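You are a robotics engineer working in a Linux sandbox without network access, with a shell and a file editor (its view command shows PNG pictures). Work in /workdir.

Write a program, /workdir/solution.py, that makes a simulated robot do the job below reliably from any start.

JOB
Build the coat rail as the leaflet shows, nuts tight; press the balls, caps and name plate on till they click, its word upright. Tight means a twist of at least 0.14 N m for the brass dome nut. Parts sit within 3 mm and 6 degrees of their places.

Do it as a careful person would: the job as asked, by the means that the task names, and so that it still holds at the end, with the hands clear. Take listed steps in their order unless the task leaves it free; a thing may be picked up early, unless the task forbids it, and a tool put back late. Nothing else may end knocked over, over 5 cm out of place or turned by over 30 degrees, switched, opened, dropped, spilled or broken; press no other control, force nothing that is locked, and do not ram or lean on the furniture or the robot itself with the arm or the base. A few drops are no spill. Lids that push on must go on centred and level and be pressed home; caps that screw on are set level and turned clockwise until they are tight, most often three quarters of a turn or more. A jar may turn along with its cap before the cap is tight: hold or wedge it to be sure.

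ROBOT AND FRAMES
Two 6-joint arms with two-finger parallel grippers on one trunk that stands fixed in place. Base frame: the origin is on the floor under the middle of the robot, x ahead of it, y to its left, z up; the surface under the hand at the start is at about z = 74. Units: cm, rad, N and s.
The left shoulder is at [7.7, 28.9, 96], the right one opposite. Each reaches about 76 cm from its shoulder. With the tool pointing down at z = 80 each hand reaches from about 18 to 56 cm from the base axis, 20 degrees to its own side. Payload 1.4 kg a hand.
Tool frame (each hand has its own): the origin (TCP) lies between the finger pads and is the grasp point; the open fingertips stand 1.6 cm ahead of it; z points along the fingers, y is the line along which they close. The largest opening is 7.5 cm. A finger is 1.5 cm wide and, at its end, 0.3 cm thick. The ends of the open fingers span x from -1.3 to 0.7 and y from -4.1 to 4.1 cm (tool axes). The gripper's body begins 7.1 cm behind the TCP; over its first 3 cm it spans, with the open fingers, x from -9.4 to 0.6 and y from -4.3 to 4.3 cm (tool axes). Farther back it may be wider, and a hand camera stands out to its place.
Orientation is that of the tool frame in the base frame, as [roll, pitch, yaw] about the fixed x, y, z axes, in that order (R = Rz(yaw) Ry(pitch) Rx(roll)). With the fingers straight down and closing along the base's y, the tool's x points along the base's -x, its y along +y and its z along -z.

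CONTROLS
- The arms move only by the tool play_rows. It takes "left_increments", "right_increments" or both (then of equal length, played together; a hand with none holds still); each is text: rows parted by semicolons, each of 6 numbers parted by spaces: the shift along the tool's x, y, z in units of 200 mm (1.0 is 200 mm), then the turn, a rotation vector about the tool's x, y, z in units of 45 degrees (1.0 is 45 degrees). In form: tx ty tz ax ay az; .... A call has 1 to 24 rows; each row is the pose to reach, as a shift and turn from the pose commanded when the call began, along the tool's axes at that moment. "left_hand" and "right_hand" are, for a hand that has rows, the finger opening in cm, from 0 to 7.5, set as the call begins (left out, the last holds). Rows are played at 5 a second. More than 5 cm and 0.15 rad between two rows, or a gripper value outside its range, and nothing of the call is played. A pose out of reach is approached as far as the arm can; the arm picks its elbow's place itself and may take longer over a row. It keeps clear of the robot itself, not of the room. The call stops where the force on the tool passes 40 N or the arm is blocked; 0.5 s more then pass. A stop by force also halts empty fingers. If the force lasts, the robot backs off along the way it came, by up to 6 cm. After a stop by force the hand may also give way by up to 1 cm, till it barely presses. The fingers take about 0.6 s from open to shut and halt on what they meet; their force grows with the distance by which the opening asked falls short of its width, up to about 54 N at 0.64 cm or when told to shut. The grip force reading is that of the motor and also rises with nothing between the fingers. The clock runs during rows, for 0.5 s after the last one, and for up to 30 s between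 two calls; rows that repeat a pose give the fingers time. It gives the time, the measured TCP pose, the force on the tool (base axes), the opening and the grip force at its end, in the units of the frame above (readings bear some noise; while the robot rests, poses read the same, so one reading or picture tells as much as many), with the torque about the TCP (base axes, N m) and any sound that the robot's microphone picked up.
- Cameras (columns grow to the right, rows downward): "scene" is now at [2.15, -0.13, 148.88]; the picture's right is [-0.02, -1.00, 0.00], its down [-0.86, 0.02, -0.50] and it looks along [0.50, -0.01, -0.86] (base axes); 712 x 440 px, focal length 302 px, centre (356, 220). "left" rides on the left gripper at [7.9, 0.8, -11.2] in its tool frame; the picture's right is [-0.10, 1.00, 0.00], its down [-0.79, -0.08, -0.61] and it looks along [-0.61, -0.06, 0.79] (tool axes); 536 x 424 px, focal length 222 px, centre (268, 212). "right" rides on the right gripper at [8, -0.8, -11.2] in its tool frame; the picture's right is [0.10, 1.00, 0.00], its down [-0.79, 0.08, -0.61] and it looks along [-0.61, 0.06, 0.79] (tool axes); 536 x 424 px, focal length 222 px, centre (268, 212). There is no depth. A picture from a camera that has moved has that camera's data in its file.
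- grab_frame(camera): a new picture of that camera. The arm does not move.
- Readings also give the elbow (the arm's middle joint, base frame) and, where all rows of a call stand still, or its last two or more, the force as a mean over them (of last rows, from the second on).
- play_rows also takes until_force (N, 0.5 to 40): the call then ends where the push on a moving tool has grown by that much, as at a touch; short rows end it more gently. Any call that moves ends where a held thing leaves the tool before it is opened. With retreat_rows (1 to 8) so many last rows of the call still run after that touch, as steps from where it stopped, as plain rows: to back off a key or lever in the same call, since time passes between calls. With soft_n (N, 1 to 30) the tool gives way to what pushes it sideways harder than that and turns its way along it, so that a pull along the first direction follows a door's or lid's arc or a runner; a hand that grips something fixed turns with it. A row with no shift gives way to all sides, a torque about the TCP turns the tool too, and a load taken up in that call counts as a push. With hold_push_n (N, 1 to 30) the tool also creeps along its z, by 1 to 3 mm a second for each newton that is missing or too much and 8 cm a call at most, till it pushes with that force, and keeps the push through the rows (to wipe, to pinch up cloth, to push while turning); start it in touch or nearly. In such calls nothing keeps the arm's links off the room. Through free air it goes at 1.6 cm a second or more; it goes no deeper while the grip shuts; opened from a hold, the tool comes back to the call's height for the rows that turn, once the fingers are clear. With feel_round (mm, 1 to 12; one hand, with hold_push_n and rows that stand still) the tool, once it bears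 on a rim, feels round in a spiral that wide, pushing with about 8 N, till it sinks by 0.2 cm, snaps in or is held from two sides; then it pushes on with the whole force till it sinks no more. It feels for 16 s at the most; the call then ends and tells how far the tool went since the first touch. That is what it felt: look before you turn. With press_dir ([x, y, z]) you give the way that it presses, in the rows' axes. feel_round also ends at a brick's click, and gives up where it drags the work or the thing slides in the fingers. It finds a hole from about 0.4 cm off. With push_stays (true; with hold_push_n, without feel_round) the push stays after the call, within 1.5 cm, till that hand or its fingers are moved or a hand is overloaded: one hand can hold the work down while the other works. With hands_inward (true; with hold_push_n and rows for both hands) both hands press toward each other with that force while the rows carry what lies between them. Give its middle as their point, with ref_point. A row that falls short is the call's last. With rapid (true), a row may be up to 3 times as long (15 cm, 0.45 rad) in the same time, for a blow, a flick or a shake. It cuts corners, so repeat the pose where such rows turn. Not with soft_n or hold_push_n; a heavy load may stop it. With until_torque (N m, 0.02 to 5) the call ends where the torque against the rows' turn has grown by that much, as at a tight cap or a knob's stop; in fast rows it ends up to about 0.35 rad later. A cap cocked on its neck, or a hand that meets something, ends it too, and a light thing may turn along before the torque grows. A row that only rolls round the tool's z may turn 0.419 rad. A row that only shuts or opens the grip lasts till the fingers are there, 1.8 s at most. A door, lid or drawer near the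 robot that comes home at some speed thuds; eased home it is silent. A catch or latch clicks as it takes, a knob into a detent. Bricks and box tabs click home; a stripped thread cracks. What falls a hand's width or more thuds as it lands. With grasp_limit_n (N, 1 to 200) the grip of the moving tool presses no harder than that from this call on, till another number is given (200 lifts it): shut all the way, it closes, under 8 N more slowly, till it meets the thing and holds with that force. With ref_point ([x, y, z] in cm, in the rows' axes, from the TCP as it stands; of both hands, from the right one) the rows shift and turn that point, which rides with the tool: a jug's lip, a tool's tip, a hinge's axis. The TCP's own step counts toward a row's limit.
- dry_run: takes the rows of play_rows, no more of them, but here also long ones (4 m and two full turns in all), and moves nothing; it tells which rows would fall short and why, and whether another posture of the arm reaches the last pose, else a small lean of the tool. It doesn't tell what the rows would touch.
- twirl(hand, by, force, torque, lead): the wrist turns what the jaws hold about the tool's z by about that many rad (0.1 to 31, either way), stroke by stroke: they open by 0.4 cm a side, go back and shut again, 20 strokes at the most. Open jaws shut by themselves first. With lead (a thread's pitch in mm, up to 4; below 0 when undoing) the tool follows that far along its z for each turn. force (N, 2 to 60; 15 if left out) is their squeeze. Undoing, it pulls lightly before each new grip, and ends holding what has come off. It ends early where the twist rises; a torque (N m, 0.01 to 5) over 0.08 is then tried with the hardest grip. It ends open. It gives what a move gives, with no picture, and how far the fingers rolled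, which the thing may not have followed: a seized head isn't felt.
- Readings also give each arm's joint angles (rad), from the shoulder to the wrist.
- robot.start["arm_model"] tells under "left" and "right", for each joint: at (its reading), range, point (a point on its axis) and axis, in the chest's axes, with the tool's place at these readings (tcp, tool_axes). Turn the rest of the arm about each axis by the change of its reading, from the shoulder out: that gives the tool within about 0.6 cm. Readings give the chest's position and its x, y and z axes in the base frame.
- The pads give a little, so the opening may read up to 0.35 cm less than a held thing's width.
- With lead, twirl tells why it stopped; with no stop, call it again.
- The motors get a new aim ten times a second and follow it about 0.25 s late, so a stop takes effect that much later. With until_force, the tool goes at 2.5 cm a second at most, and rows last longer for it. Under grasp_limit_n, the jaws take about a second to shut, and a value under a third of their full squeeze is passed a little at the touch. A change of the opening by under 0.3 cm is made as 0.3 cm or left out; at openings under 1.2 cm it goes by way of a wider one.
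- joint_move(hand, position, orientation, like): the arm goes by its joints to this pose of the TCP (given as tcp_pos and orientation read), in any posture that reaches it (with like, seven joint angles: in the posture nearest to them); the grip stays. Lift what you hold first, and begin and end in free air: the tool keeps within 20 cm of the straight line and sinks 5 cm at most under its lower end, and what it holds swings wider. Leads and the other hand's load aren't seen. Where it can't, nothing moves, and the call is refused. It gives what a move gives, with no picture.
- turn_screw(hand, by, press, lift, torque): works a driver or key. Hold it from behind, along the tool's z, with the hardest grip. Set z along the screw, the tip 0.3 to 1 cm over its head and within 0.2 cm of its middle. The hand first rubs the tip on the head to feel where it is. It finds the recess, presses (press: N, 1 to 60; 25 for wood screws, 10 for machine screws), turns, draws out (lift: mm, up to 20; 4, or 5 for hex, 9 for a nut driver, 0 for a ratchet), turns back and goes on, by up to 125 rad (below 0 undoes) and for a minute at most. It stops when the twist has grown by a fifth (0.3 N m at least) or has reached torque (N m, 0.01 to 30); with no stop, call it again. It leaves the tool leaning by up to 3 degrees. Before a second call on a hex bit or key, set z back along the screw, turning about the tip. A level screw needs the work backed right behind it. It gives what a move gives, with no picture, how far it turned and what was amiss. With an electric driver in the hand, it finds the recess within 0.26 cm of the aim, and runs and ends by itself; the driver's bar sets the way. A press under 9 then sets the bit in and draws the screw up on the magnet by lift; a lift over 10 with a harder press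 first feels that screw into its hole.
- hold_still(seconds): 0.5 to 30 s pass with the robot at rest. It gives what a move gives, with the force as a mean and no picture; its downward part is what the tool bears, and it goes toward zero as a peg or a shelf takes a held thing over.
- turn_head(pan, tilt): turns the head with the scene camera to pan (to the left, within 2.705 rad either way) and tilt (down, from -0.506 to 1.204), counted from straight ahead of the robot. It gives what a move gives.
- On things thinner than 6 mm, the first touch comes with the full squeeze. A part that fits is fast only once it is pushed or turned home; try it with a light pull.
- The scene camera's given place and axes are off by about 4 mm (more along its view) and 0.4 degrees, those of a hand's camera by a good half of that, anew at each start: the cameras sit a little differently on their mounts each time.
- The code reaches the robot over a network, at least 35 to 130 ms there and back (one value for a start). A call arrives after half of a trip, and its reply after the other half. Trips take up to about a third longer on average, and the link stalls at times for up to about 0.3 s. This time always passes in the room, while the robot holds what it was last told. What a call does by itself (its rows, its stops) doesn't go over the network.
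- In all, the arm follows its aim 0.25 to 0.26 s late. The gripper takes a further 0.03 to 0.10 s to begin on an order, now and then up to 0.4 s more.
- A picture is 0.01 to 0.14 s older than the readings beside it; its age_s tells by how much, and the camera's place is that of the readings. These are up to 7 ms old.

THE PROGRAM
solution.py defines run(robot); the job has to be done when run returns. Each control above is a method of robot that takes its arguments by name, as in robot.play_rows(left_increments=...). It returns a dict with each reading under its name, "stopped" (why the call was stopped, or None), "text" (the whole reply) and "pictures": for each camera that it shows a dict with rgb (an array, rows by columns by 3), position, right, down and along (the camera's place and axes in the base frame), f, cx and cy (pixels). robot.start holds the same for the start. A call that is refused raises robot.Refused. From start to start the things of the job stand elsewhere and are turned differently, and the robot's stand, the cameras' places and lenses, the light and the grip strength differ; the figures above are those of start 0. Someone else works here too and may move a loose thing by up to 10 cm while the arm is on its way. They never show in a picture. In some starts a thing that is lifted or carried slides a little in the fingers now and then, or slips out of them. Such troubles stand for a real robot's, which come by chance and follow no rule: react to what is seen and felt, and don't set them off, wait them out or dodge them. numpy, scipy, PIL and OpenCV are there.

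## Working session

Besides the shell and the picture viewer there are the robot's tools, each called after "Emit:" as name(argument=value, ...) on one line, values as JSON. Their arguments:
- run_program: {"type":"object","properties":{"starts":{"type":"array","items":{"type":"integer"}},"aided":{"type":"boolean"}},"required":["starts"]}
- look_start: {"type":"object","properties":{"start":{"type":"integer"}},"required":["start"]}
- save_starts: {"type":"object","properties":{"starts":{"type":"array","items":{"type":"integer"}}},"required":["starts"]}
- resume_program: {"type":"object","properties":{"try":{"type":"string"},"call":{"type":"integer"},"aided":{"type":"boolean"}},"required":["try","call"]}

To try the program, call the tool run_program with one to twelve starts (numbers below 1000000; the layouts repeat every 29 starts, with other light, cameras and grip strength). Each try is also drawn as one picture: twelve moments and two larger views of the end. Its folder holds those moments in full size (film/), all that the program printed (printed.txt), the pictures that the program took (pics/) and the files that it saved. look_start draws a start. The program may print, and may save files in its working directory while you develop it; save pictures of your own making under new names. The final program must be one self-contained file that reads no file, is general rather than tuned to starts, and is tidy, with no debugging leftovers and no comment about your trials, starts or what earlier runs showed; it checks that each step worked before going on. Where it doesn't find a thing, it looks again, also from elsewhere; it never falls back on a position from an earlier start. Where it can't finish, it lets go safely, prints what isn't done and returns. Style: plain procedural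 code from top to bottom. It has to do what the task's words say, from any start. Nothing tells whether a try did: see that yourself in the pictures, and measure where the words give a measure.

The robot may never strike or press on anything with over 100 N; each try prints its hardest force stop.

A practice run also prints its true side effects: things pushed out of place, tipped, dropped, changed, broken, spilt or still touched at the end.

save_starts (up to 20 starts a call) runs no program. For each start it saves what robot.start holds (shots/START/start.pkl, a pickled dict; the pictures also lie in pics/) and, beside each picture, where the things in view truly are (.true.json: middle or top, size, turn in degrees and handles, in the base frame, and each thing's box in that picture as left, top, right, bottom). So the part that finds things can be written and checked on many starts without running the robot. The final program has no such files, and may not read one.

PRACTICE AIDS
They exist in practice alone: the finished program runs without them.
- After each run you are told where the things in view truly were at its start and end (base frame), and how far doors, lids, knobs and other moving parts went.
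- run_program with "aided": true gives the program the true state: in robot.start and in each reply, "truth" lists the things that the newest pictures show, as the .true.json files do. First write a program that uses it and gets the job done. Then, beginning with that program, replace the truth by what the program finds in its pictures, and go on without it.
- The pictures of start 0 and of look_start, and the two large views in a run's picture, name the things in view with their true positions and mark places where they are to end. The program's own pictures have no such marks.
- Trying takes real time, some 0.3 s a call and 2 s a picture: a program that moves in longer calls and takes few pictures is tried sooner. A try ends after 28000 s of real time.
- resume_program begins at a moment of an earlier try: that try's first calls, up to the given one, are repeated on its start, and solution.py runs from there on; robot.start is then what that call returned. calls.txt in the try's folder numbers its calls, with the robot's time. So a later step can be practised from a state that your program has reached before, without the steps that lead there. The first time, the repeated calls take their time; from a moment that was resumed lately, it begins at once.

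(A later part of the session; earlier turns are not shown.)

```bash
cd /workdir/dev; cat m91_handle.py m93_run.py z2.py
```

```text
# ------------------------------------------------- taking and putting down

def nearest_hand(point):
    return min(SIDE, key=lambda hand: np.linalg.norm(point - arm_base(hand)))


def measure_neighbours(views, part):
    """Measures the small parts near one, and notes those that the head has missed."""
    view = max(views, key=lambda one: unit(one.pose[:3, 3] - middle_of(part))[2])
    taken = 1 - paint(view, [lathe([(6, -1), (6, 1)])], pose(middle_of(part)))
    if material(part) not in ("red", "green", "blue"):
        taken |= paint(view, SHAPES[part.kind], part.pose, 2)
    known = [one for one in without(W.parts, part) if np.linalg.norm(middle_of(one) - middle_of(part)) < 8]
    for one in known:
        if one.kind in ROUND:
            t, quality = locate(views, one)
            one.pose = t if np.median(quality) > 0.2 else one.pose
        taken |= paint(view, SHAPES[one.kind], one.pose, 2) * (material(one) not in ("red", "green", "blue"))
    for kind in ("nut", "ball"):
        for one in find_all(view, kind, None, taken)[:2]:
            one.pose, quality = locate(views, one)
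            note("   neighbour", kind, middle_of(one), one.score, quality)
            if np.sort(quality)[1] > 0.3 and all(np.linalg.norm(middle_of(one) - middle_of(old)) > 1.3 for old in W.parts):
                W.parts.append(one)


def examine(part, hand):
    """Measures a part and its near neighbours with a hand's camera.  It counts as a mirage unless that works."""
    D.tag = "examine"
    W.mirages.append(part)
    views = look_round(hand, middle_of(part), 3)
    t, quality = locate(views, part)
    note("examine", hand, material(part), middle_of(part), "->", apply(t, MIDDLE[part.kind]), "tilt %.0f yaw %.0f" % (np.degrees(np.arccos(min(t[2, 2], 1))), np.degrees(yaw_of(t))), quality); truth(t, part.kind)
    if np.median(quality) < {"name": 0.5, "plate": 0.15, "hook": 0.15}.get(part.kind, 0.23):
        raise Trouble("a %s is not where it was seen" % part.kind)
    part.pose, part.hand = t, hand
    W.mirages.pop()
    measure_neighbours(views, part)


def confirm(view, kind, colour, seat, spot):
    """Examines what a picture shows of a kind about a spot, till one proves to be such a part.  Returns that."""
    for _ in range(4):
        found = [part for part in find_parts(view) if (part.kind, part.colour) == (kind, colour)
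                 and (spot is None or (part.score > 0.45 and np.linalg.norm(middle_of(part) - spot) < 20))]
        if not found:
            break
        part = min(found, key=lambda one: 80 * ramp(one.score, 0.6, 0.4)
                   + np.linalg.norm(middle_of(one) - seat) * (1 + 3 * W.whim * W.rng.random()))
        W.parts = [one for one in W.parts if one.kind != kind or np.linalg.norm(middle_of(one) - middle_of(part)) > 1]
        W.parts.append(part)
        near = np.linalg.norm((middle_of(part) - arm_base(nearest_hand(seat)))[:2]) < 58
        try:
            examine(part, nearest_hand(seat if near else middle_of(part)))
            return part
        except Trouble as trouble:
            note("MIRAGE", trouble)
            W.parts = without(W.parts, part)
    return None


def find_loose(head_view, kind, colour, seat):
    """Finds and measures a loose part: from the head, or else from above the table, first where one was lost."""
    part = confirm(head_view, kind, colour, seat, None)
    spots = level_grid(W.table @ pose([-13, -4, 0]), 20, 63, 18).reshape(-1, 3)
    for spot in sorted(spots, key=lambda one: np.linalg.norm(one - W.lost)):
        if part is None:
            D.tag = "sweep"
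            try:
                view = look_round(nearest_hand(spot), spot + 2 * UP, 1, True)[0]
            except Trouble:
                continue
            part = confirm(view, kind, colour, seat, spot)
    if part is None:
        W.mirages = []
        raise Trouble("no loose %s is to be seen" % kind)
    return part


def as_seen(view, models, t):
    """A known pose as one more picture shows it: the first joint's backlash shifts it sideways."""
    across = rot(2, view.q[0])
    t, quality = fit([view], models, t, [0.04, 0.15, 0.04, 1e-4, 1e-4, 0.003], (5, 3, 2.5), across, 0)
    return t, quality[0]


def holds():
    """Whether the part that was taken is still between the fingers."""
    return W.held is not None and gap(W.held.hand) > W.held.gap - 0.3


def look_at_held():
    """Takes a picture and measures how the held part sits in the fingers."""
    part = W.held
    view = prepare(grab(part.hand))
    across = rot(2, yaw_of(view.tool @ pose(axes=rot(2, np.pi / 2))) + np.pi / 2)
    spread = [0.06, 0.04, 0.2, 0.01, 0.015 if part.kind in ROUND else 0.04, 1e-4 if part.kind in ROUND else 0.015]
    t, quality = fit([view], outline(part), view.tool @ part.taken, spread, (7, 4, 2.5), across, 0)
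    note("   held", across.T @ (t - view.tool @ part.taken)[:3, 3], across.T @ turn_of(t[:3, :3] @ (view.tool @ part.taken)[:3, :3].T), quality, gap(part.hand))
    if not holds() or (quality[0] < 0.12 and part.kind not in ROUND):
        raise Trouble("the %s has slipped" % part.kind)
    part.in_hand = inverse(view.tool) @ t
    view.free &= 1 - paint(view, SHAPES[part.kind], t, 3)
    return view


def lift(hand, by, opening=None):
    """Moves a hand straight up, as far as it reaches."""
    path = line(aimed(hand), shifted(aimed(hand), by * UP), 0.9)
    path = path[np.cumprod(joint_room(motors_for(hand, path)) > 0) > 0]
    return len(path) > 0 and play(hand, path, opening, free=False)


def let_go(hand):
    """Opens the fingers and lifts them off the held part, which stays where it is."""
    part, W.held = W.held, None
    part.pose = tool(hand) @ part.in_hand
    opening = opening_for(tool(hand), part.grip.width[0], obstacles())
    W.parts.append(part)
    play(hand, [tool(hand)], free=False)
    play(hand, [aimed(hand)], opening, free=False)
    lift(hand, 3)


def grasp(part, way):
    """Closes the fingers on a part."""
    hand, grip, width = way.hand, way.grip.pose[0], way.grip.width[0]
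    travel(hand, shifted(way.pose @ grip, 2.3 * UP), way.opening)
    D.tag = "over"
    t, quality = as_seen(prepare(grab(hand)), outline(part), way.pose)
    note("   over", (t - way.pose)[:3, 3], quality)
    if quality < 0.1:
        raise Trouble("a %s has moved" % part.kind)
    target = t @ grip
    before = force(hand)
    if not play(hand, line(aimed(hand), shifted(target, 0.3 * UP), 0.7)) or force(hand)[2] > max(before[2], 0) + 9:
        raise Trouble("the fingers met something")
    play(hand, [target])
    settle(hand, target, 0.1, PAD, 3)
    note("   down", apply(tool(hand), PAD) - apply(target, PAD), force(hand) - before)
    play(hand, [aimed(hand)] * 2, 0, free=False)
    note("   shut", gap(hand), width)
    if not -0.6 < gap(hand) - width < 0.3:
        play(hand, [aimed(hand)], max(way.opening, gap(hand) + 0.5), free=False)
        raise Trouble("the fingers missed a %s" % part.kind)
    # The fingers draw the part to the middle between them.
    held = inverse(t) @ tool(hand)
    part.taken = part.in_hand = inverse(held @ pose([0, (inverse(held) @ grip)[1, 3], 0]))
    part.hand, part.gap, part.grip = hand, gap(hand), way.grip
    W.held, W.parts = part, without(W.parts, part)


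def is_fast():
    """Whether the held part resists a light pull; if not, it is left a little higher."""
    hand = W.held.hand
    start = tool(hand)
    play(hand, [start], free=False)
    for _ in range(2):
        lift(hand, 0.8)
        note("   pull", (tool(hand) - start)[:3, 3], force(hand))
        if force(hand)[2] < -4.5:
            play(hand, [start], free=False)
            return True
    return False


def lift_off():
    """Lifts the held part, unless it hangs on the rail, which lies loose in its jig."""
    hand = W.held.hand
    if within(tool(hand)[:3, 3], W.rail, JIG) and (W.snapped or is_fast()):
        let_go(hand)
        raise Trouble("a %s is stuck on the rail" % W.parts[-1].kind)
    lift(hand, 3)


def take_up():
    """Lifts the held part and looks how it hangs."""
    lift_off()
    D.tag = "lifted"
    look_at_held()
    W.held.grip.pose = inverse(W.held.in_hand)


def height_over(place):
    return (tool(W.held.hand) @ W.held.in_hand)[2, 3] - place[2, 3]


def lower(place, least, push):
    """Lowers the held part step by step till it meets this force, or is sent to that height over a place.

    Returns its height there, freed of what the arm gives under the force."""
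    hand = W.held.hand
    start, free = aimed(hand), [force(hand)[2]]
    for down in np.arange(0.2, height_over(place) - least + 0.1, 0.2):
        if force(hand)[2] > np.clip(np.median(free), 0, 1) + push:
            break
        free.append(force(hand)[2])
        play(hand, [shifted(start, -down * UP)], free=False)
        note("   lower", down, (tool(hand) @ W.held.in_hand - place)[:3, 3], force(hand))
    return height_over(place) + 0.025 * max(force(hand)[2] - 5, 0)


def put_down(places, onward):
    """Puts the held part on the table in the best of these poses."""
    part, hand = W.held, W.held.hand
    tools, cost, drop = put_effort(hand, places, part.grip, obstacles())
    best = np.argmin(cost[:, 0] + onward)
    if not np.isfinite(cost[best, 0] + onward[best]):
        raise Trouble("there is no room to put a %s down" % part.kind)
    target = tools[best, 0]
    note("   put", places[best, :3, 3], "tilt %.0f" % np.degrees(np.arccos(min(places[best, 2, 2], 1))), cost[best, 0], onward[best], drop[best, 0])
    travel(hand, shifted(target, 2 * UP))
    before = force(hand)
    play(hand, line(aimed(hand), shifted(target, 0.4 * UP), 0.7))
    lower(target @ part.in_hand, -0.4, 4)
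    note("   landed", (tool(hand) - target)[:3, 3], force(hand) - before)
    if not holds():
        raise Trouble("the %s has slipped" % part.kind)
    let_go(hand)
    part.pose = places[best]


def plan_or_askew(part, seat, hands):
    """A plan for a part; a round one that lies too awkwardly is taken as if it stood, to be put aside."""
    way = plan(part, seat, hands)
    if way is None and part.kind in ROUND:
        part.pose = tilted(part.kind, middle_of(part), UP)
        way = plan(part, None, hands)
    return way


def approach(part, seat):
    """A plan for taking a part, made after the hand that is to take it has measured it."""
    way = plan_or_askew(part, seat, SIDE)
    if way is not None and way.hand != part.hand:
        examine(part, way.hand)
        way = plan_or_askew(part, seat, [way.hand])
    if way is None:
        raise Trouble("a %s cannot be gripped" % part.kind)
    note("plan", way.hand, "direct" if way.places is None else "staged", way.cost, way.opening, desc(way.pose @ way.grip.pose[0]), way.grip.width)
    return way


def make_ready(part, seat):
    """Frees a part, and puts it down and takes it anew till it can go straight to its seat.  Returns that last plan."""
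    for _ in range(9):
        blockers = in_the_way(part)
        moved = blockers[W.rng.integers(len(blockers))] if blockers else part
        if blockers:
            note("ASIDE", material(moved), middle_of(moved))
            examine(moved, part.hand)
        way = approach(moved, None if blockers else seat)
        if way.places is None:
            return way
        grasp(moved, way)
        take_up()
        put_down(way.places, way.onward)
        way = plan(part, seat, SIDE)
        examine(part, way.hand if way else part.hand)
    raise Trouble("a %s cannot be turned upright" % part.kind)


# ------------------------------------------------------------------ the job

FITTING = {"plate": work_down, "hook": work_down, "nut": screw_on, "ball": press_on, "cap": press_on, "name": press_on}
# The leaflet's steps, in their order.
STEPS = [(kind, index) for kind in FITTING for index in range({"cap": 2, "name": 1}.get(kind, 4))]


def recover():
    """Frees the hand after a mishap; what it still holds goes on the table."""
    hand = W.working
    if hand is None:
        return
    W.lost = tool(hand)[:3, 3]
    if not holds():
        W.held = None
        lift(hand, 3)
        return
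    part = W.held
    spots, crowding = free_spots(part.kind, obstacles())
    rests = rot(2, np.radians(np.arange(0, 360, 15)))[:, None] @ np.array(RESTS[part.kind])
    places = resting(part.kind, rests, spots[:, None, None])
    try:
        lift_off()
        put_down(places.reshape(-1, 4, 4), (crowding[:, None, None] - places[..., 2, 2]).ravel())
    except Trouble as trouble:
        note("TROUBLE in recover", trouble)
        if holds():
            lower(pose(TABLE * UP), -2, 4)
            let_go(hand)
        W.held = None


def fit_part(kind, index, part):
    """Fits a part to its seat: the one that already lies there, or else a loose one."""
    seat, view = W.rail @ on_rail(kind, index), look_from_head()
    W.parts = find_parts(view)
    if part is None:
        part = find_loose(view, kind, PLATES[index] if kind == "plate" else None, seat[:3, 3])
    else:
        W.parts = [one for one in W.parts if np.linalg.norm(middle_of(one) - middle_of(part)) > 2] + [part]
        if not is_on(part, seat):
            examine(part, part.hand)
    lies_on = is_on(part, seat)
    way = approach(part, seat) if lies_on else make_ready(part, seat)
    marks = find_seat(way.hand, kind, index)
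    grasp(part, way)
    W.fast = lies_on and FITTING[kind](shifted(way.pose, (seat - way.pose)[2, 3] * UP))
    for _ in range(3):
        if not W.fast:
            take_up()
            seat = hover(index, *marks)
            checkpoint("hover %s %d" % (kind, index))
            W.fast = FITTING[kind](seat)
    if not W.fast:
        raise Trouble("a %s does not go on" % kind)
    let_go(part.hand)


def do_step(kind, index):
    """Tries a step, each time in a somewhat different way, till its part is fast and seen in its place."""
    W.fast, W.snapped, W.mirages, W.lost = False, False, [], W.rail[:3, 3]
    for attempt in range(TRIES):
        W.whim = min(0.4 * attempt, 2)
        try:
            part = on_seat(kind, index) if attempt else None
            if part is None or not is_home(part):
                fit_part(kind, index, part)
                part = on_seat(kind, index)
            if part is None or not is_home(part):
                raise Trouble("the %s does not sit in its place" % kind)
            part.pose = W.rail @ part.on_rail
            W.fitted.append(part)
            return
        except (Trouble, W.robot.Refused) as trouble:
            note("TROUBLE", trouble)
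            last = trouble
            recover()
    raise Trouble(last)


TRIES = 8

def main(robot):
    begin(robot)
    calibrate()
    checkpoint("calibrated")
    failed = []
    for kind, index in STEPS:
        if kind in ("hook", "nut", "ball") and not fitted({"hook": "plate", "nut": "hook", "ball": "nut"}[kind], index):
            continue
        try:
            do_step(kind, index)
        except Trouble as e:
            note("GAVE UP", kind, index, e); failed.append((kind, index))
        checkpoint("done %s %d" % (kind, index))
    park()
    print("failed", failed)

def run(robot):
    harness(robot, main)
```

```bash
cd /workdir/dev; cat m92_seat.py d_head.py build.sh
```

```text
# ---------------------------------------------------------------- the seats

# Where on its station each kind of part sits (x, z), how far it goes down over its stud,
# pin or clip, and the height below which it is surely over them.
SEATS = {"plate": (0.5, 0, 1.5, 0.45), "hook": (STUD_X, 0.4, 1.1, 0.27), "nut": (STUD_X, 0.83, 0.67, 0.67),
         "ball": (0, 0, 0.75, 0.4), "cap": (SCREW_X, 0, 0.5, 0.17), "name": (SCREW_X, 0, 0.4, 0.16)}


def fitted(kind, index):
    return next((part for part in W.fitted if (part.kind, part.index) == (kind, index)), None)


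def on_rail(kind, index):
    """A seat's pose in the rail's frame."""
    if kind == "ball":
        return fitted("hook", index).on_rail @ pose(HOOK_TIP)
    return pose([SEATS[kind][0], {"cap": SCREWS, "name": [0]}.get(kind, STATIONS)[index], SEATS[kind][1]])


def landmarks(y, span):
    """The bare steel and the plates, nuts and caps near a place along the rail."""
    steel = []
    for piece in STEEL:
        at, level = piece.mean(0), 0
        for part in W.fitted:
            if part.kind != "ball" and abs(part.on_rail[1, 3] - at[1]) < 1:
                level = max(level, {"plate": 0.4, "hook": 0.83}.get(part.kind, 9))
        if abs(at[1] - y) < span and piece[:, 2].max() > level + 0.2:
            steel.append(np.c_[piece[:, :2], np.maximum(piece[:, 2], level), piece[:, 2] > level])
    parts = [(material(part), [apply(on_rail(part.kind, part.index), SHAPES[part.kind][0])]) for part in W.fitted
             if part.kind in ("plate", "nut", "cap") and abs(part.on_rail[1, 3] - y) < span]
    return parts + ([("steel", steel)] if steel else [])


def look_at_rail(hand, local):
    """Pictures of a place on the rail, freed of the first joint's backlash, and the rail's pose in them."""
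    for _ in range(3):
        views = look_round(hand, apply(W.rail @ local, 0.7 * UP), 3)
        t, quality = fit(views, landmarks(local[1, 3], 13), W.rail, [0.25, 0.25, 0.15, 0.002, 0.002, 0.003], (7, 4, 3, 2.5))
        note("   rail", (inverse(W.rail) @ t)[:3, 3], yaw_of(t) - yaw_of(W.rail), quality, np.array([v.swivel for v in views]) * 1e3)
        if np.median(quality) > 0.1:
            for view in views:
                view.pose = pose(arm_base(hand), rot(2, view.swivel)) @ shifted(view.pose, -arm_base(hand))
            return views, t
    raise Trouble("the rail cannot be made out")


def find_seat(hand, kind, index):
    """Measures a seat.  Returns what marks it, the pose of that, and the seat's pose on it."""
    local = on_rail(kind, index)
    D.tag = "side"
    views, frame = look_at_rail(hand, local)
    if kind != "ball":
        return landmarks(local[1, 3], 13), frame, local
    neck = [("hook", SHAPES["hook"][1:])]
    frame = fit(views, neck, frame @ fitted("hook", index).on_rail, [0.1, 0.1, 0.1, 0.01, 0.01, 0.03], (4, 2.5), slack=5e-4)[0]
    end = [("hook", [np.c_[piece, piece[:, 2] > low]]) for piece, low in ((SHAPES["hook"][-1], 5.5), (HOOK_PIN, 6.1))]
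    tip, quality = fit(views, end, frame, [0.06, 0.06, 0.06, 1e-4, 1e-4, 1e-4], (3, 2.5), slack=5e-4)
    note("   tip", apply(inverse(W.rail), apply(frame, HOOK_TIP)), (tip - frame)[:3, 3], quality)
    return neck, frame, inverse(frame) @ pose(apply(tip, HOOK_TIP))


def hover(index, models, frame, local):
    """Brings the held part down to just over its seat by sight.  Returns the seat as the hand sees it."""
    part, hand, kind = W.held, W.held.hand, W.held.kind
    cost = seat_effort(hand, kind, shifted(W.rail @ on_rail(kind, index), 0.2 * UP), part.grip, obstacles())[0]
    if not np.isfinite(cost.min()):
        raise Trouble("the %s is not held fit for its seat" % kind)
    local = local @ TURNS[kind][cost.argmin()]
    ends = {"plate": [(-1.2, 0), (1.2, 0)], "hook": [(-2.4, 0), (0, 0)], "name": [(0, -1.2), (0, 1.2)]}
    points = np.pad(ends.get(kind, [(0, 0)]), ((0, 0), (0, 1)))
    seat, least = frame @ local, SEATS[kind][2] + 0.35
    travel(hand, shifted(seat, (least + 1.5) * UP) @ inverse(part.in_hand))
    D.tag = "hover"
    for tries, rise in enumerate([1, 0.6, 0.3, 0] + [0.8, 0.5, 0.25, 0] * 2):
        play(hand, [shifted(seat, (least + rise) * UP) @ inverse(part.in_hand)])
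        seen, quality = as_seen(look_at_held(), models, frame)
        seat = seen @ local
        miss = apply(tool(hand) @ part.in_hand, points) - apply(seat, points)
        note("   hover", miss.ravel(), (seen - frame)[:3, 3], quality, desc(tool(hand)))
        if rise == 0 and np.linalg.norm(miss[:, :2], axis=1).max() < 0.08 + 0.01 * tries:
            break
    return seat


def status(what, seat):
    hand = W.held.hand
    note("   " + what, (tool(hand) @ W.held.in_hand - seat)[:3, 3], "F", force(hand), "T", np.array(W.reply[hand + "_torque"]), "gap", gap(hand))
    D.rows.append((what, D.calls, hand, W.held.kind, W.aim[hand], read_pose(hand), force(hand), W.reply[hand + "_torque"]))


def about(t, centre, angles):
    """A pose turned clockwise about an upright axis."""
    return pose(centre, rot(2, -np.asarray(angles))) @ shifted(t, -centre)


def work_down(seat):
    """Lowers the held part; where it bears too early, taps round with it till it sinks on.

    Returns whether it got down over its stud, pin or clip."""
    hand, kind = W.held.hand, W.held.kind
    start, inward = aimed(hand), np.arctan2(*(arm_base(hand) - seat[:3, 3])[1::-1])
    heights, bias = [], np.zeros(3)
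    for tap in range(16):
        if tap:
            wanted = rot(2, inward + 2.4 * (tap - 1)) @ [0.11 * np.sqrt(tap), 0, 0]
            twist = 0 if kind in ROUND else 0.035 * np.sin(1.7 * (tap - 1))
            touch = shifted(about(start, seat[:3, 3], twist), wanted + bias + (aimed(hand) - start)[2, 3] * UP)
            play(hand, [shifted(aimed(hand), 0.9 * UP), *shifted(touch, np.outer([0.9, 0.45], UP))], free=False)
            bias += 0.5 * (wanted - (tool(hand) @ W.held.in_hand - seat)[:3, 3]) * [1, 1, 0]
        heights.append(lower(seat, -0.6, 4))
        status("tap %d %.2f" % (tap, heights[-1]), seat)
        if not holds():
            raise Trouble("the %s has slipped" % kind)
        if W.snapped or heights[-1] < SEATS[kind][3] or (kind == "cap" and heights[-1] < np.median(heights[:-1] or 0) - 0.2):
            return True
    return False


def catch_clip(seat):
    """Sets the name plate down tilted, draws it till a corner of its hollow catches the clip, and lays it flat.

    Returns whether it sank over the clip."""
    hand, grip = W.held.hand, inverse(W.held.in_hand)
    corners = np.array([(-1, 1, 0), (1, 1, 0), (-1, -1, 0), (1, -1, 0)])
    tilted_over = seat @ pose(0.35 * corners + 0.8 * UP, turn(corners[:, [1, 0, 2]] * [-0.04, 0.12, 0])) @ grip
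    cost = effort(hand, shifted(tilted_over, -0.4 * UP), W.held.grip.width, obstacles())
    for i in np.argsort(cost)[:max((cost < cost.min() + 4).sum(), 1)]:
        inward = -seat[:3, :3] @ corners[i]
        play(hand, [shifted(aimed(hand), 0.9 * UP), shifted(tilted_over[i], 0.3 * UP), tilted_over[i]])
        play(hand, [tilted_over[i]])
        height, start = lower(seat, -0.3, 2.5), tool(hand)
        shares = np.minimum(np.arange(8) / 6, 1)
        play(hand, [pushing(hand, shifted(start, 0.45 * k * inward), 3.3 * k * inward - UP) for k in shares], free=False)
        flat = pose((tool(hand) @ W.held.in_hand)[:3, 3] - 0.2 * UP, seat[:3, :3]) @ grip
        play(hand, [pushing(hand, t, 2.2 * inward - 4 * UP) for t in line(tool(hand), flat, 1, 0.04)], free=False)
        play(hand, [pushing(hand, pose(tool(hand)[:3, 3], flat[:3, :3]), -4 * UP)], free=False)
        status("catch %d %.2f %.2f" % (i, height, height_over(seat)), seat)
        if not holds():
            raise Trouble("the name has slipped")
        if W.snapped or height_over(seat) < height - 0.11:
            return True
    return False


def press_on(seat):
    """Presses a ball, a cap or the name plate home, ever harder.  Returns whether it snapped in."""
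    hand = W.held.hand
    if not (catch_clip if W.held.kind == "name" else work_down)(seat):
        return False
    # The wrist gives way across this line, and is led that way to keep the push upright.
    start, stiff = aimed(hand), unit(tool(hand)[:3, :3] @ (HAND + WRIST * UP))
    for _ in range(22):
        if W.snapped or force(hand)[2] > 32 or np.linalg.norm(force(hand)) > 37 or height_over(seat) < -1.2:
            break
        aside = force(hand) * [1, 1, 0]
        if not play(hand, [shifted(aimed(hand), (aside - (aside @ stiff) * stiff) / 30 - 0.25 * UP)], free=False):
            break
        status("push", seat)
    if W.snapped:
        return True
    play(hand, line(aimed(hand), start, 0.7), free=False)
    let_go(hand)
    raise Trouble("a %s does not snap in" % W.parts[-1].kind)


def turned_from(start, hand):
    """How far a hand is turned clockwise from a pose."""
    return (1 - turn_of(tool(hand)[:3, :3] @ start[:3, :3].T)[2]) % (2 * np.pi) - 1


def screw_on(seat):
    """Starts a nut on its stud and turns it down, stroke by stroke.  Returns whether it got tight."""
    part, hand = W.held, W.held.hand
    steps, cost = free_strokes(effort(hand, shifted(seat, 0.2 * UP) @ TURNS["nut"] @ inverse(part.in_hand), part.grip.width, obstacles()))
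    first = cost.argmin()
    span, begun = np.radians(10 * steps[first]), wrap(-np.radians(10 * first))
    lower(seat, -0.1, 5)
    centre = (tool(hand) @ part.in_hand)[:3, 3]
    start, turned, stops = about(tool(hand), centre, -begun), max(span - begun, 0), 0
    play(hand, about(aimed(hand), centre, np.linspace(0, turned, int(turned / 0.13) + 2)), free=False, until_torque=0.3)
    status("started %.2f %.2f" % (span, begun), seat)
    if not is_fast():
        return False
    angles = np.linspace(0, span, int(span / 0.26) + 2)
    for _ in range(150):
        stroke = about(shifted(start, -min(turned / 63, 0.55) * UP), centre, angles)
        back = stroke[angles < turned_from(start, hand) - 0.05][::-1]
        play(hand, np.r_[[aimed(hand)], back, stroke[:1]], 3.1, free=False, rapid=True)
        if stops:
            play(hand, stroke[:1], 0, free=False)
            free = play(hand, about(stroke[0], centre, np.arange(0.06, min(span, 0.9), 0.06)), free=False, until_torque=0.2)
        else:
            free = play(hand, np.r_[stroke[[0, 0]], stroke], 0, free=False, rapid=True, until_torque=0.14)
        status("stroke %.1f %.2f %s" % (turned, turned_from(start, hand), free), seat)
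        gained = turned_from(start, hand)
        turned += gained
        if not holds():
            raise Trouble("a nut has come off")
        stops = 0 if free else stops + 1
        if stops >= (3 if turned > 30 else 8) and gained < 0.2:
            return True
    let_go(hand)
    raise Trouble("a nut does not get tight")


def on_seat(kind, index):
    """The part that is seen to lie on a seat, or None."""
    local = on_rail(kind, index)
    part = SimpleNamespace(kind=kind, colour=PLATES[index] if kind == "plate" else None, index=index,
                           hand=nearest_hand(apply(W.rail, local[:3, 3])))
    D.tag = "check"
    for _ in range(3 if W.fast or W.snapped else 1):
        views, frame = look_at_rail(part.hand, local)
        spread = [0.3, 0.3, 0.3, 0.03, 0.03, 1e-4 if kind in ROUND else 0.05]
        part.pose, quality = fit(views, outline(part), frame @ local @ pose(0.2 * UP), spread, (9, 6, 4, 2.5), slack=5e-4)
        part.off = inverse(frame @ local) @ part.pose
        note("check", kind, index, part.off[:3, 3], turn_of(part.off[:3, :3]), quality); truth(part.pose, kind)
        if np.median(quality) > 0.2:
            part.on_rail = local @ part.off
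            return part
    W.fast = W.snapped = False
    return None


def is_home(part):
    """Whether a part that lies on its seat is fast and in its place."""
    in_place = np.abs(part.off[:3, 3]).max() < 0.3 and np.linalg.norm(turn_of(part.off[:3, :3])) < 0.15
    return W.snapped if part.kind in ("ball", "cap", "name") else in_place and (W.fast or part.kind != "nut")


import pickle, time, os, sys, traceback
np.set_printoptions(precision=3, suppress=True, linewidth=200)
D = SimpleNamespace(calls=0, log=None, views=[], rows=[], t0=time.time())


def note(*a):
    if D.log is None:
        D.log = open("log.txt", "a") if "/runs/" in os.getcwd() else sys.stdout
    clock = W.reply["clock"] if hasattr(W, "reply") else 0
    print("[%d %.0f]" % (D.calls, clock), *[("%.3f" % x if isinstance(x, float) else x) for x in a], file=D.log, flush=True)


class _Proxy:
    def __init__(self, robot):
        self._r, self.start, self.Refused = robot, robot.start, robot.Refused

    def __getattr__(self, name):
        f = getattr(self._r, name)

        def call(**k):
            r = f(**k)
            D.calls += 1
            ex = [l for l in r["text"].split("\n") if not l.startswith(("clock", "left_", "right_", "chest", "head pan", "left joints allow", "right joints allow", "taken", "hardest press", "stops so far"))]
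            if ex and name != "grab_frame":
                note("   >>", name, {a: b for a, b in k.items() if "increments" not in a}, ex)
            if r.get("truth"):
                D.truth = r["truth"]
            return r
        return call


_grab = grab


def grab(camera):
    v = _grab(camera)
    v.n = len(D.views)
    v.tag = getattr(D, "tag", "")
    v.truth = getattr(D, "truth", None)
    D.views.append({k: x for k, x in vars(v).items() if k != "rgb"})
    v.errors = D.views[-1]["errors"] = dict(W.errors)
    return v


def desc(t):
    return 'yaw %.0f pitch %.0f' % (np.degrees(np.arctan2(-t[0, 1], t[1, 1])), np.degrees(np.arctan2(-t[2, 0], -t[2, 2])))


def truth(t, kind):
    c = apply(t, MIDDLE[kind])
    T = [a for a in getattr(D, "truth", None) or [] if dict(plate="back", name="name").get(kind, kind) in a["name"]]
    if T:
        a = min(T, key=lambda a: np.linalg.norm(a["centre"] - c))
        note("      truth", a["centre"], "err", (c - a["centre"]).round(2), "yaw", a["yaw"], "tilt", a["tilt"])


def checkpoint(name):
    os.makedirs("ck", exist_ok=True)
    state = {k: x for k, x in vars(W).items() if k not in ("robot", "reply")}
    state["reply"] = {k: x for k, x in W.reply.items() if k != "pictures"}
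    pickle.dump(state, open("ck/%d.pkl" % D.calls, "wb"))
    if name.startswith("done"):
        pickle.dump(D.views, open("views.pkl", "wb"))
    note("CHECKPOINT", name, "call", D.calls, "cpu %.0f real %.0f" % (time.process_time(), time.time() - D.t0))


def restore(robot, run, call):
    near = max(c for c in (int(f[:-4]) for f in os.listdir("/workdir/runs/%s/ck" % run)) if c <= call)
    W.rng, W.whim, W.mirages, W.snapped = np.random.default_rng(0), 0.0, [], False
    vars(W).update(pickle.load(open("/workdir/runs/%s/ck/%d.pkl" % (run, near), "rb")))
    W.robot = robot
    if "left_tcp_pos" in robot.start:
        was, W.reply = W.reply, robot.start
        for hand in SIDE:
            if near != call or np.abs(np.subtract(was[hand + "_tcp_pos"], W.reply[hand + "_tcp_pos"])).max() > 0.4:
                W.aim[hand] = read_pose(hand)
    D.calls = call


def harness(robot, main):
    try:
        main(_Proxy(robot))
    except Exception:
        note(traceback.format_exc())
        print("CRASH", traceback.format_exc()[-300:])
    finally:
        pickle.dump(D.views, open("views.pkl", "wb"))
        pickle.dump(D.rows, open("rows.pkl", "wb"))
        note("END cpu %.0f real %.0f" % (time.process_time(), time.time() - D.t0))


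def load_views(run, which=None):
    import glob
    meta = pickle.load(open("/workdir/runs/%s/views.pkl" % run, "rb"))
    files = [f for f in sorted(glob.glob("/workdir/runs/%s/pics/*.png" % run), key=lambda f: int(os.path.basename(f).split("_")[0])) if not os.path.basename(f).startswith("000")]
    files = files[len(files) - len(meta):]
    out = []
    for i, (m, f) in enumerate(zip(meta, files)):
        if which is None or i in which:
            v = SimpleNamespace(**m)
            v.rgb, v.file = cv2.imread(f)[:, :, ::-1].copy(), f
            out.append(v)
    return out


def load_state(run, call=None):
    W.rng, W.whim, W.mirages, W.snapped = np.random.default_rng(0), 0.0, [], False
    calls = sorted(int(f[:-4]) for f in os.listdir("/workdir/runs/%s/ck" % run))
    vars(W).update(pickle.load(open("/workdir/runs/%s/ck/%d.pkl" % (run, calls[0] if call is None else calls[call] if call < 0 else call), "rb")))
#!/bin/bash
# build.sh main.py : dev build with harness
cd /workdir/dev; cat m[0-9]*.py d_head.py $1 > /workdir/solution.py; cat m[0-9]*.py d_head.py > lib.py
```

```bash
cd /workdir/dev; cat m6_scene.py m8_examine.py; cat t14.py t61.py
```

```text
# ---------------------------------------------------- the table's fixtures

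def box_kernel(half, yaw, step, rim=1.0):
    """Weights that give the mean over a turned rectangle, less that over a rim round it."""
    n = int((np.hypot(*half) + 1.5 * rim) / step)
    out = (np.abs(np.moveaxis(np.mgrid[-n:n + 1, -n:n + 1], 0, -1) * step @ rot(2, yaw)[:2, :2]) - half).max(-1)
    inside = ramp(out, step / 2, -step / 2)
    around = ramp(out, rim + step / 2, rim - step / 2) - inside
    return (inside / inside.sum() - 0.6 * around / around.sum()).astype(np.float32)


def find_rectangle(image, grid, half, yaws):
    """The pose of the rectangle that an image on a level grid shows best."""
    best = (0.4, None)
    for yaw in np.radians(yaws):
        scores = cv2.filter2D(image.astype(np.float32), -1, box_kernel(half, yaw, grid[1, 0, 0] - grid[0, 0, 0]))
        if scores.max() > best[0]:
            best = scores.max(), pose(grid.reshape(-1, 3)[scores.argmax()], rot(2, yaw))
    if best[1] is None:
        raise Trouble("the rail, the rack or the peg board is not to be seen")
    return best[1]


def within(points, frame, half):
    """Whether points lie over a rectangle."""
    return (np.abs(apply(inverse(frame), points)[..., :2]) < half).all(-1)


def on_table(points, margin=0.0):
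    return within(points, W.table, np.subtract(TOP, margin))


def find_table(view):
    """The table top's frame, from its front and right edges."""
    table = likeness("table", view.colours)

    def border(grid):
        share = sample(table, project(view, grid)).mean(1)
        rise = share[5:] - share[:-5]
        return rise.max(), grid[rise.argmax() + 2].mean(0)

    yaws = rot(2, np.radians(np.arange(-12, 12.1, 0.5)))
    fronts = [border(level_grid(pose([26, 10, TABLE], axes), 14, 55, 0.4)) for axes in yaws]
    best = np.argmax([rise for rise, _ in fronts])
    front = pose(fronts[best][1], yaws[best])
    corner = border(level_grid(front @ pose([58, -72, 0], rot(2, np.pi / 2)), 22, 20, 0.4))[1]
    return front @ pose([TOP[0], apply(inverse(front), corner)[1] + TOP[1], 0])


def find_leaflet(view):
    """The frame of the leaflet's lower edge."""
    paper = cv2.blur(likeness("name", view.colours) * np.minimum(view.colours[..., 1], 2), (3, 3))
    places = level_grid(shifted(W.rail @ pose([24, 0, 0]), (TABLE - RAIL_TOP) * UP), 14, 20, 1.0).reshape(-1, 3)
    share = np.linspace(0.03, 0.97, 25)[:, None, None]
    border = (SHEET * share + np.roll(SHEET, 1, 0) * (1 - share)).reshape(-1, 3) - SHEET.mean(0)
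    best = (-1, None)
    for axes in rot(2, np.radians(np.arange(-35, 36, 2))):
        inner, outer = (sample(paper, project(view, places[:, None] + (border * k + SHEET.mean(0)) @ axes.T))
                        for k in (0.955, 1.045))
        scores = (inner - outer).mean(1)
        if scores.max() > best[0]:
            best = scores.max(), pose(places[scores.argmax()], axes)
    return fit([view], [("name", [SHEET])], best[1], [1, 1, 0.1, 0.003, 0.02, 0.05], slack=0)[0]


def find_fixtures(view):
    W.table = find_table(view)
    grid = level_grid(pose([50, 15, 75.2]), 38, 70, 0.4)
    colours = sample(view.colours, project(view, grid))
    wood = likeness("wood", colours) * on_table(grid, 1)
    W.rail = find_rectangle(wood, grid, JIG, np.arange(-20, 21, 1.5))
    wood *= ~within(grid, W.rail, np.add(JIG, 0.6))
    W.board = find_rectangle(wood, grid, BOARD, np.arange(-90, 90, 3))
    plates = np.max([likeness(colour, colours) for colour in PLATES], 0)
    wood = np.maximum(wood, plates) * ~within(grid, W.board, np.add(BOARD, 0.6)) * (grid[..., 0] < W.rail[0, 3])
    W.rack = find_rectangle(wood * on_table(grid, 1), grid, RACK, np.arange(-30, 31, 1.5))
    for name, half, top, low in (("rail", JIG, RAIL_TOP, 74.6), ("board", BOARD, 74.9, 74.9), ("rack", RACK, 74.6, 74.6)):
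        t = shifted(getattr(W, name), (top - 75.2) * UP)
        model = [("wood", [slab(*half, TABLE - top, low - top)])]
        setattr(W, name, fit([view], model, t, [0.5, 0.5, 1e-3, 1e-4, 1e-4, 0.03], (3, 2), slack=0)[0])
    W.leaflet = find_leaflet(view)


def bare_height(view, points):
    """The height of the table, rail or peg board about these points, if the head sees nothing else there."""
    heights = np.full(len(points), np.nan)
    for material, top, where in (("table", TABLE, on_table(points, 1)), ("wood", 74.9, within(points, W.board, (10, 7.5))),
                                 ("wood", RAIL_TOP, within(points, W.rail, (4.2, 20.3)))):
        bare = cv2.erode((likeness(material, cv2.blur(view.colours, (3, 3))) > 0.5).astype(np.uint8), np.ones((7, 7)))
        heights[where & (sample(bare, project(view, points), cv2.INTER_NEAREST) > 0)] = top
    return heights


# ------------------------------------------------------------- loose parts

def material(part):
    return part.colour or part.kind


def middle_of(part):
    return apply(part.pose, MIDDLE[part.kind])


def without(parts, part):
    return [one for one in parts if one is not part]


def floor_under(kind, point):
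    """The height of what a part at this place most likely rests on."""
    for frame, half, top in ((W.rail, (5, 21), RAIL_TOP), (W.rail, JIG, 74.6),
                             (W.board, BOARD, 75.7 if kind == "cap" else 74.9),
                             (W.rack, RACK, 75.5 if kind == "plate" else 74.6)):
        if within(point, frame, half):
            return top
    return TABLE


def resting(kind, axes, place):
    """The pose of a part that is turned so, with its middle over a place and its lowest point at that height."""
    lowest = (np.concatenate(SHAPES[kind]) @ axes[..., 2, :, None]).min((-2, -1))
    return pose(place - axes @ MIDDLE[kind] * [1, 1, 0] - lowest[..., None] * UP, axes)


def match(sights, kind, t, span, rise=0.0):
    """The score and pose, shifted by up to span and rise, whose outline best parts a material from the rest.

    sights lists pictures, each with its map of that material."""
    middle = apply(t, MIDDLE[kind])
    scales = [view.f / max((middle - view.pose[:3, 3]) @ view.pose[:3, 2], 1) for view, _ in sights]
    step = max(0.12 if span < 1.5 and not rise else 0.25, 0.6 / max(scales))
    places = level_grid(pose(middle), span, span, step).reshape(-1, 1, 3)
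    places = (places + np.arange(-rise, rise + step / 2, step)[:, None] * UP).reshape(-1, 3)
    scores = np.zeros(len(places))
    for (view, like), scale in zip(sights, scales):
        _, pixels, normals = contour(view, SHAPES[kind], t, max(0.35 * scale, 1.5))
        if len(pixels) >= 8:
            pixels = pixels + (project(view, places) - project(view, middle))[:, None]
            depth = max(0.25 * scale, 1.1) * normals
            scores += (sample(like, pixels - depth) - 0.8 * sample(like, pixels + depth)).mean(1) / len(sights)
    return scores.max(), shifted(t, places[scores.argmax()] - middle)


def search(sights, kind, pixel, span):
    """The score and pose of the resting part that best suits pictures, near a pixel of the first."""
    best, view = (0, None), sights[0][0]
    floor = floor_under(kind, at_height(view, pixel, TABLE + 1.5))
    yaws = np.radians([0] if kind in ROUND else np.arange(0, 360 if kind == "hook" else 180, 12))
    for rest in RESTS[kind][:3 if kind == "hook" else 1]:
        if best[0] < 0.7:
            rise = apply(resting(kind, rest, np.zeros(3)), MIDDLE[kind])[2]
            place = at_height(view, pixel, floor + rise) - rise * UP
            for yaw in yaws:
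                score, t = match(sights, kind, resting(kind, rot(2, yaw) @ rest, place), span)
                best = (score, t) if score > best[0] else best
    return best


def likeness_map(view, name):
    """Where a picture shows a material, leaving out the leaflet and what is off the table, far off or fitted."""
    like = likeness(name, view.colours)
    if name in ("ball", "name"):
        shade = cv2.blur(cv2.erode(view.colours[..., 1], np.ones((3, 3))), (31, 31))
        like *= ramp(view.colours[..., 1] / (shade + 1e-3), 1.05, 1.25)
    if name == "name":
        size = int(0.9 * view.f / (view.pose[2, 3] - TABLE)) | 1
        like = cv2.morphologyEx(like, cv2.MORPH_CLOSE, cv2.getStructuringElement(cv2.MORPH_ELLIPSE, (size, size)))
    ground = at_height(view, np.dstack(np.indices(like.shape)[::-1]), TABLE)
    # The platform may hide the table's front edge from the head, so the hands look beyond what it saw.
    like *= view.free * on_table(ground, 0.7 if view.camera == "scene" else -3.5) * (1 - paint(view, [SHEET], W.leaflet, 2))
    like *= np.hypot(ground[..., 0] - 6, np.abs(ground[..., 1]) - 30) < 88
    for part in W.fitted:
        if material(part) == name or (name, material(part)) in (("nut", "yellow"), ("cap", "red"), ("ball", "name")):
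            like *= 1 - paint(view, SHAPES[part.kind], part.pose, 2)
    return like.astype(np.float32)


def find_all(view, kind, colour, taken):
    """The parts of a kind that a picture shows, the surest first; taken masks what other parts explain."""
    like = likeness_map(view, colour or kind) * (1 - taken)
    scale = view.f / (view.pose[2, 3] - TABLE) * 0.8
    seeds, parts = cv2.GaussianBlur(like, (0, 0), scale * (0.5 if kind in ROUND else 1.1)), []
    for _ in range(14):
        pixel = np.array(np.unravel_index(seeds.argmax(), seeds.shape)[::-1])
        if seeds.max() < (0.2 if kind == "hook" else 0.35):
            break
        score, t = search([(view, like)], kind, pixel, 1.0 if kind in ROUND else 3.0)
        cv2.circle(seeds, pixel, int(scale * (1.3 if kind in ROUND else 2.5)), 0, -1)
        if score > 0.35:
            if not any(one.kind == kind and np.linalg.norm((one.pose - t)[:2, 3]) < 1.5 for one in W.mirages):
                parts.append(SimpleNamespace(kind=kind, colour=colour, pose=t, score=score))
            free = 1 - paint(view, SHAPES[kind], t)
            like, seeds = like * free, seeds * cv2.erode(free, np.ones((3, 3)))
    return sorted(parts, key=lambda part: -part.score)


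COUNTS = {"plate": 1, "name": 1, "hook": 4, "ball": 4, "nut": 4, "cap": 2}


def find_parts(view):
    """The loose parts that a picture shows."""
    parts, taken = [], np.zeros(view.free.shape, np.uint8)
    for kind, count in COUNTS.items():
        for colour in PLATES if kind == "plate" else [None]:
            missing = count - sum(material(part) == (colour or kind) for part in W.fitted)
            found = find_all(view, kind, colour, taken)[:missing] if missing else []
            parts += found
            for part in found:
                if material(part) in ("yellow", "name"):
                    taken |= paint(view, SHAPES[kind], part.pose, 1)
    return parts


# ------------------------------------------------- measuring a part closely

# The name plate's lettering, a sign to the millimetre.
WORD = np.pad([[".+#".index(sign) for sign in row] for row in """
.++++....++#++...+++#+..++#++++..+##+.
+#####..+#####+..+####+.+#####++#####+
##++##+.###+##+..+####+.+####+.+##+###
##..+#+.##+.+##..+####+...##+..+#+.+##
##..+#+.##+.+##..+#+##+...##+..+##+...
##..+++.##+.+##..##++##...##+..+###+..
##......##+.+##..##++##...##+...+###+.
##......##+.+##..##.+##...##+....+###.
##..+...##+.+##..##..##...##+.....+###
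##..##+.##+.+##..##..##...##+..+++.+##
##..##+.##+.+##.+######+..##+..+##..##
##..##+.##+.+##.+######+..##+..+##..##
###+##+.+##+##+.+##..##+..##+..+##+###
+#####..+#####+.+##..##+..##+...#####+
.++++.....+#+...+++..+++..+++....+##+.
""".split()], ((1, 1), (2, 2))).ravel()
WORD_SPOTS = -level_grid(pose([0, 0, -1.0]), 0.8, 2.05, 0.1).reshape(-1, 3)


def word_misses(view, t):
    """How a picture differs from the lettering for poses of the name plate; 2 in squares is no likeness."""
    pixels = project(view, apply(t, WORD_SPOTS))
    free = sample(view.free, pixels, cv2.INTER_NEAREST)[0]
    seen, wanted = (unit(free * (x - (free * x).sum(-1, keepdims=True) / max(free.sum(), 1)))
                    for x in (sample(view.colours[..., 1].copy(), pixels), -WORD))
    return seen - wanted


def fit_word(view, t, span):
    """Moves the name plate in its own plane till its lettering lies on that in a picture."""
    x, steps = np.zeros(3), np.diag([0.04, 0.04, 0.02])

    def moved(x):
        return t @ pose(x * [1, 1, 0], rot(2, x[..., 2]))

    for yaw in (0, -0.07, 0.07):
        tries = np.r_[[x], level_grid(pose([0, 0, yaw]), span, span, 0.12).reshape(-1, 3)]
        x = tries[(word_misses(view, moved(tries)) ** 2).sum(1).argmin()]
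    for _ in range(5):
        misses = word_misses(view, moved(x + np.r_[0 * steps[:1], steps, -steps]))
        slopes = (misses[1:4] - misses[4:]) / (2 * steps.sum(1, keepdims=True))
        x = x - np.linalg.solve(slopes @ slopes.T + np.eye(3), slopes @ misses[0])
    return moved(x), 1 - (misses[0] ** 2).sum() / 2


def find_word(views, t):
    """The name plate's pose near this one, by its lettering, and how well that shows in each picture."""
    ways = [[fit_word(view, t @ pose(axes=rot(2, yaw)), 0.6) for view in views] for yaw in (0, np.pi)]
    poses, quality = map(np.array, zip(*max(ways, key=lambda fits: sum(q for _, q in fits))))
    weights = ramp(quality, 0.5, 0.8) + 1e-6
    centres = apply(poses, UP)
    sights = unit(centres - [view.pose[:3, 3] for view in views])
    across = weights[:, None, None] * (1.002 * np.eye(3) - sights[:, None] * sights[..., None])
    centre = np.linalg.solve(across.sum(0), (across @ centres[..., None]).sum(0))[:, 0]
    axes = Rotation.from_matrix(poses[:, :3, :3]).mean(weights).as_matrix()
    return pose(centre - axes[:, 2], axes), quality


def outline(part):
    return [("china" if part.kind in ("ball", "name") else material(part), SHAPES[part.kind])]


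def tilted(kind, middle, axis):
    """The poses of a round part with this middle and axis; its y axis lies level."""
    x, y, z = np.moveaxis(axis, -1, 0)
    axes = rot(2, np.arctan2(y, x)) @ rot(1, np.arctan2(np.hypot(x, y), z))
    return pose(middle - axes @ MIDDLE[kind], axes)


# Points round a circle, each with a 1 appended, and evenly spread directions from straight up on.
CIRCLE = lathe([(1, 1)], n=48)
DIRECTIONS = rot(2, 2.39996 * np.arange(1200)) @ rot(1, np.arccos(np.linspace(1, -1, 1200))) @ UP


def robust_circles(radii, trust, tolerances):
    """The shifts and sizes of the circles that best suit rows of radii, and what is left of those."""
    left = radii - np.median(radii, -1, keepdims=True)
    for tolerance in tolerances:
        weights = trust / (1 + (left / tolerance) ** 2) + 1e-4
        circles = np.linalg.solve(CIRCLE.T * weights[..., None, :] @ CIRCLE, ((weights * radii) @ CIRCLE)[..., None])[..., 0]
        left = radii - circles @ CIRCLE.T
    return circles, left


def rim(view, name, middle):
    """A round part's outline: its middle, the picture's axes there, and all round its radius and how sure that is."""
    along = unit(middle - view.pose[:3, 3])
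    right = unit(np.cross(view.pose[:3, 1], along))
    across, shift = np.array([right, np.cross(along, right)]), np.zeros(2)
    for reach in (0.5, 0.35, 0.3):
        middle = middle + shift @ across
        pixels, beyond = (project(view, middle + radius * CIRCLE[:, :2] @ across) for radius in (1.05, 1.15))
        scale = 10 * np.linalg.norm(beyond - pixels, axis=1)
        offsets, scores = edge_scores(view, name, pixels, unit(beyond - pixels), np.ceil(2 * reach * scale.mean()) / 2)
        trust = scores.max(1) * sample(view.free, pixels, cv2.INTER_NEAREST)
        peak = np.maximum(scores - 0.6 * scores.max(1, keepdims=True), 0) + 1e-9
        peak *= np.abs(offsets - offsets[scores.argmax(1), None]) < 1.6
        radii = 1.05 + peak @ offsets / peak.sum(1) / scale
        shift = robust_circles(radii, trust, (0.3, 0.15, 0.15))[0][:2]
    return middle, across, radii, trust


def axis_misfit(view, part, middle):
    """For each direction of a round part's axis: how ill its outline suits a picture, and how plainly its hole shows."""
    kind = part.kind
    middle, across, radii, trust = rim(view, outline(part)[0][0], middle)
    sight = middle - view.pose[:3, 3]
    cosines = (DIRECTIONS @ unit(CIRCLE[:, :2] @ across - sight / (sight @ sight)).T)[..., None]
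    radius, height = np.transpose(ROUND[kind])
    widths = (cosines * (height - MIDDLE[kind][2]) + np.sqrt(np.abs(1 - cosines ** 2)) * radius).max(-1)
    model = np.min([np.roll(widths, k, -1) / CIRCLE[k, 0] for k in range(-6, 7)], 0)
    circles, left = robust_circles(radii - model, trust, (0.15, 0.06, 0.04))
    misfit = np.log1p((left / 0.025) ** 2) @ trust + np.minimum((circles[:, 2] / 0.04) ** 2, 20)
    poses = tilted(kind, middle + circles[:, :2] @ across, DIRECTIONS)
    hole, *ring = UNDERSIDES[kind]
    inner, outer = (np.sort(sample(view.colours[..., 1].copy(), project(view, apply(poses, lathe(np.c_[pair, [0, 0]], n=8)))))
                    for pair in ((0.35 * hole, 0.7 * hole), ring))
    facing = ramp(DIRECTIONS @ unit(sight), 0.2, 0.45) * sample(view.free, project(view, poses[:, :3, 3]), cv2.INTER_NEAREST)
    return misfit, facing * (np.clip(1 - inner[:, :8].mean(1) / (outer[:, 1] + 0.01), 0, 0.35) - 0.1)


def locate_round(views, part, t):
    """A round part's pose near this one, with the way that it points."""
    kind = part.kind
    middle = apply(fit(views, outline(part), t, [0.3, 0.3, 0.3, 1e-4, 1e-4, 1e-4])[0], MIDDLE[kind])
    misfit, hole = np.sum([axis_misfit(view, part, middle) for view in views], 0)
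    misfit[[0, -1]] *= 0.85
    axis = DIRECTIONS[np.argmin(misfit - 100 * hole)]
    D.info = misfit - 100 * hole
    t = tilted(kind, middle, UP if axis[2] > np.cos(0.15) else axis)
    return fit(views, outline(part), t, [0.4, 0.4, 0.4, 1e-4, 1e-4, 1e-4], (7, 4, 2.5))


def locate(views, part):
    """A part's pose in pictures from a hand, and how well it fits each."""
    kind, middle = part.kind, apply(part.pose, MIDDLE[part.kind])
    name = outline(part)[0][0]
    sights = [(view, likeness_map(view, name)) for view in views]
    if kind in ROUND:
        return locate_round(views, part, match(sights, kind, tilted(kind, middle, UP), 1.25, 1.75)[1])
    tries = [match(sights, kind, pose(middle, rot(2, yaw)) @ shifted(part.pose, -middle), 1.25, 0.75) for yaw in (0, -0.15, 0.15)]
    if max(score for score, _ in tries) < 0.6:
        tries.append(search(sights, kind, project(views[0], middle), 2.5))
    t = max(tries, key=lambda pair: pair[0])[1]
    lean = 1e-4 if kind == "name" else 0.04
    t, quality = fit(views, outline(part), t, [0.4, 0.4, 0.4, lean, lean, 0.12], (8, 5, 3, 2.5))
    D.info = [round(score, 2) for score, _ in tries]
    return find_word(views, t) if kind == "name" else (t, quality)
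from t47 import *
for s in sys.argv[1].split(','):
    run=sorted(glob.glob('/workdir/runs/03[34]_start%s'%s))[-1].split('/')[-1]; load_state(run,-1); W.rng=np.random.default_rng(0); W.whim=0; W.held=None
    T=things(int(s)); out=[]; t0=time.time()
    W.parts=[p for p in W.parts if p.kind not in ('nut','ball')]
    for a in T:
        for kind in ('nut','ball'):
            if kind in a['name']: W.parts.append(SimpleNamespace(kind=kind,colour=None,pose=tilted(kind,np.array(a['centre']),rot(2,np.radians(a['yaw']))@rot(1,np.radians(a['tilt']))@UP)))
    for kind,k in STEPS:
        if kind=='ball' and not fitted('hook',k): out.append('nohook'); continue
        local=on_rail(kind,k); seat=W.rail@local
        cands=sorted([p for p in W.parts if p.kind==kind and (kind!='plate' or p.colour==PLATES[k])],key=lambda p:np.linalg.norm((p.pose-seat)[:3,3]))
        txt='' if cands else 'none'
        for p in cands[:1]:
            bl=in_the_way(p)
            for b in bl:
                txt+='[aside %s]'%b.kind; b.pose=resting(b.kind,np.eye(3),free_spots(b.kind,obstacles())[0][0])
            ok,t=simulate(p,seat); txt+=t
            W.parts=without(W.parts,p); p.pose,p.index,p.on_rail=seat,k,local; W.fitted.append(p)
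        m=re.search(r'\(([\d.]+)\)$',txt) if (re:=__import__('re')) else None
        if not m or float(m[1])>3 or 'aside' in txt or len(txt)>14: out.append('%s%d:%s'%(kind,k,txt))
    print(s,'rail %.0f,%.0f'%tuple(W.rail[:2,3]),' '.join(out),'%.0fs'%(time.time()-t0),flush=True)
from dv import *
def setup(run,upto):
    load_state(run,-1); W.held=None; W.fitted=[]; W.parts=[]
    for kind,k in STEPS:
        if (kind,k)==upto: break
        local=on_rail(kind,k); W.fitted.append(SimpleNamespace(kind=kind,colour=None,index=k,on_rail=local,pose=W.rail@local))
if __name__=='__main__':
  for run,ks in (('034_start9',(1,2,3)),('034_start20',(2,3)),('034_start10',(3,))):
    for k in ks:
        setup(run,('nut',k)); seat=W.rail@on_rail('nut',k); B=obstacles()
        yaws=np.arange(-100,101,2.5)
        print(run,k,[round(float(np.linalg.norm((seat[:3,3]-arm_base(h))[:2])),1) for h in SIDE])
        for pitch in (25,30,35,40,45,50,55,60):
            t=seat@pose([0,0,.65+.2],pointing(np.radians(yaws),np.radians(pitch)))@pose(-PAD)
            room=hand_room(t,2.14+.7,B,(0,.5)); r=[reach_room(h,t)>.04 for h in SIDE]
            print(pitch,''.join('.' if not(a or b) else 'x' if c<-.15 else '+' if c<.12 else 'B' if a and b else 'L' if a else 'R' for a,b,c in zip(*r,room)))
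```

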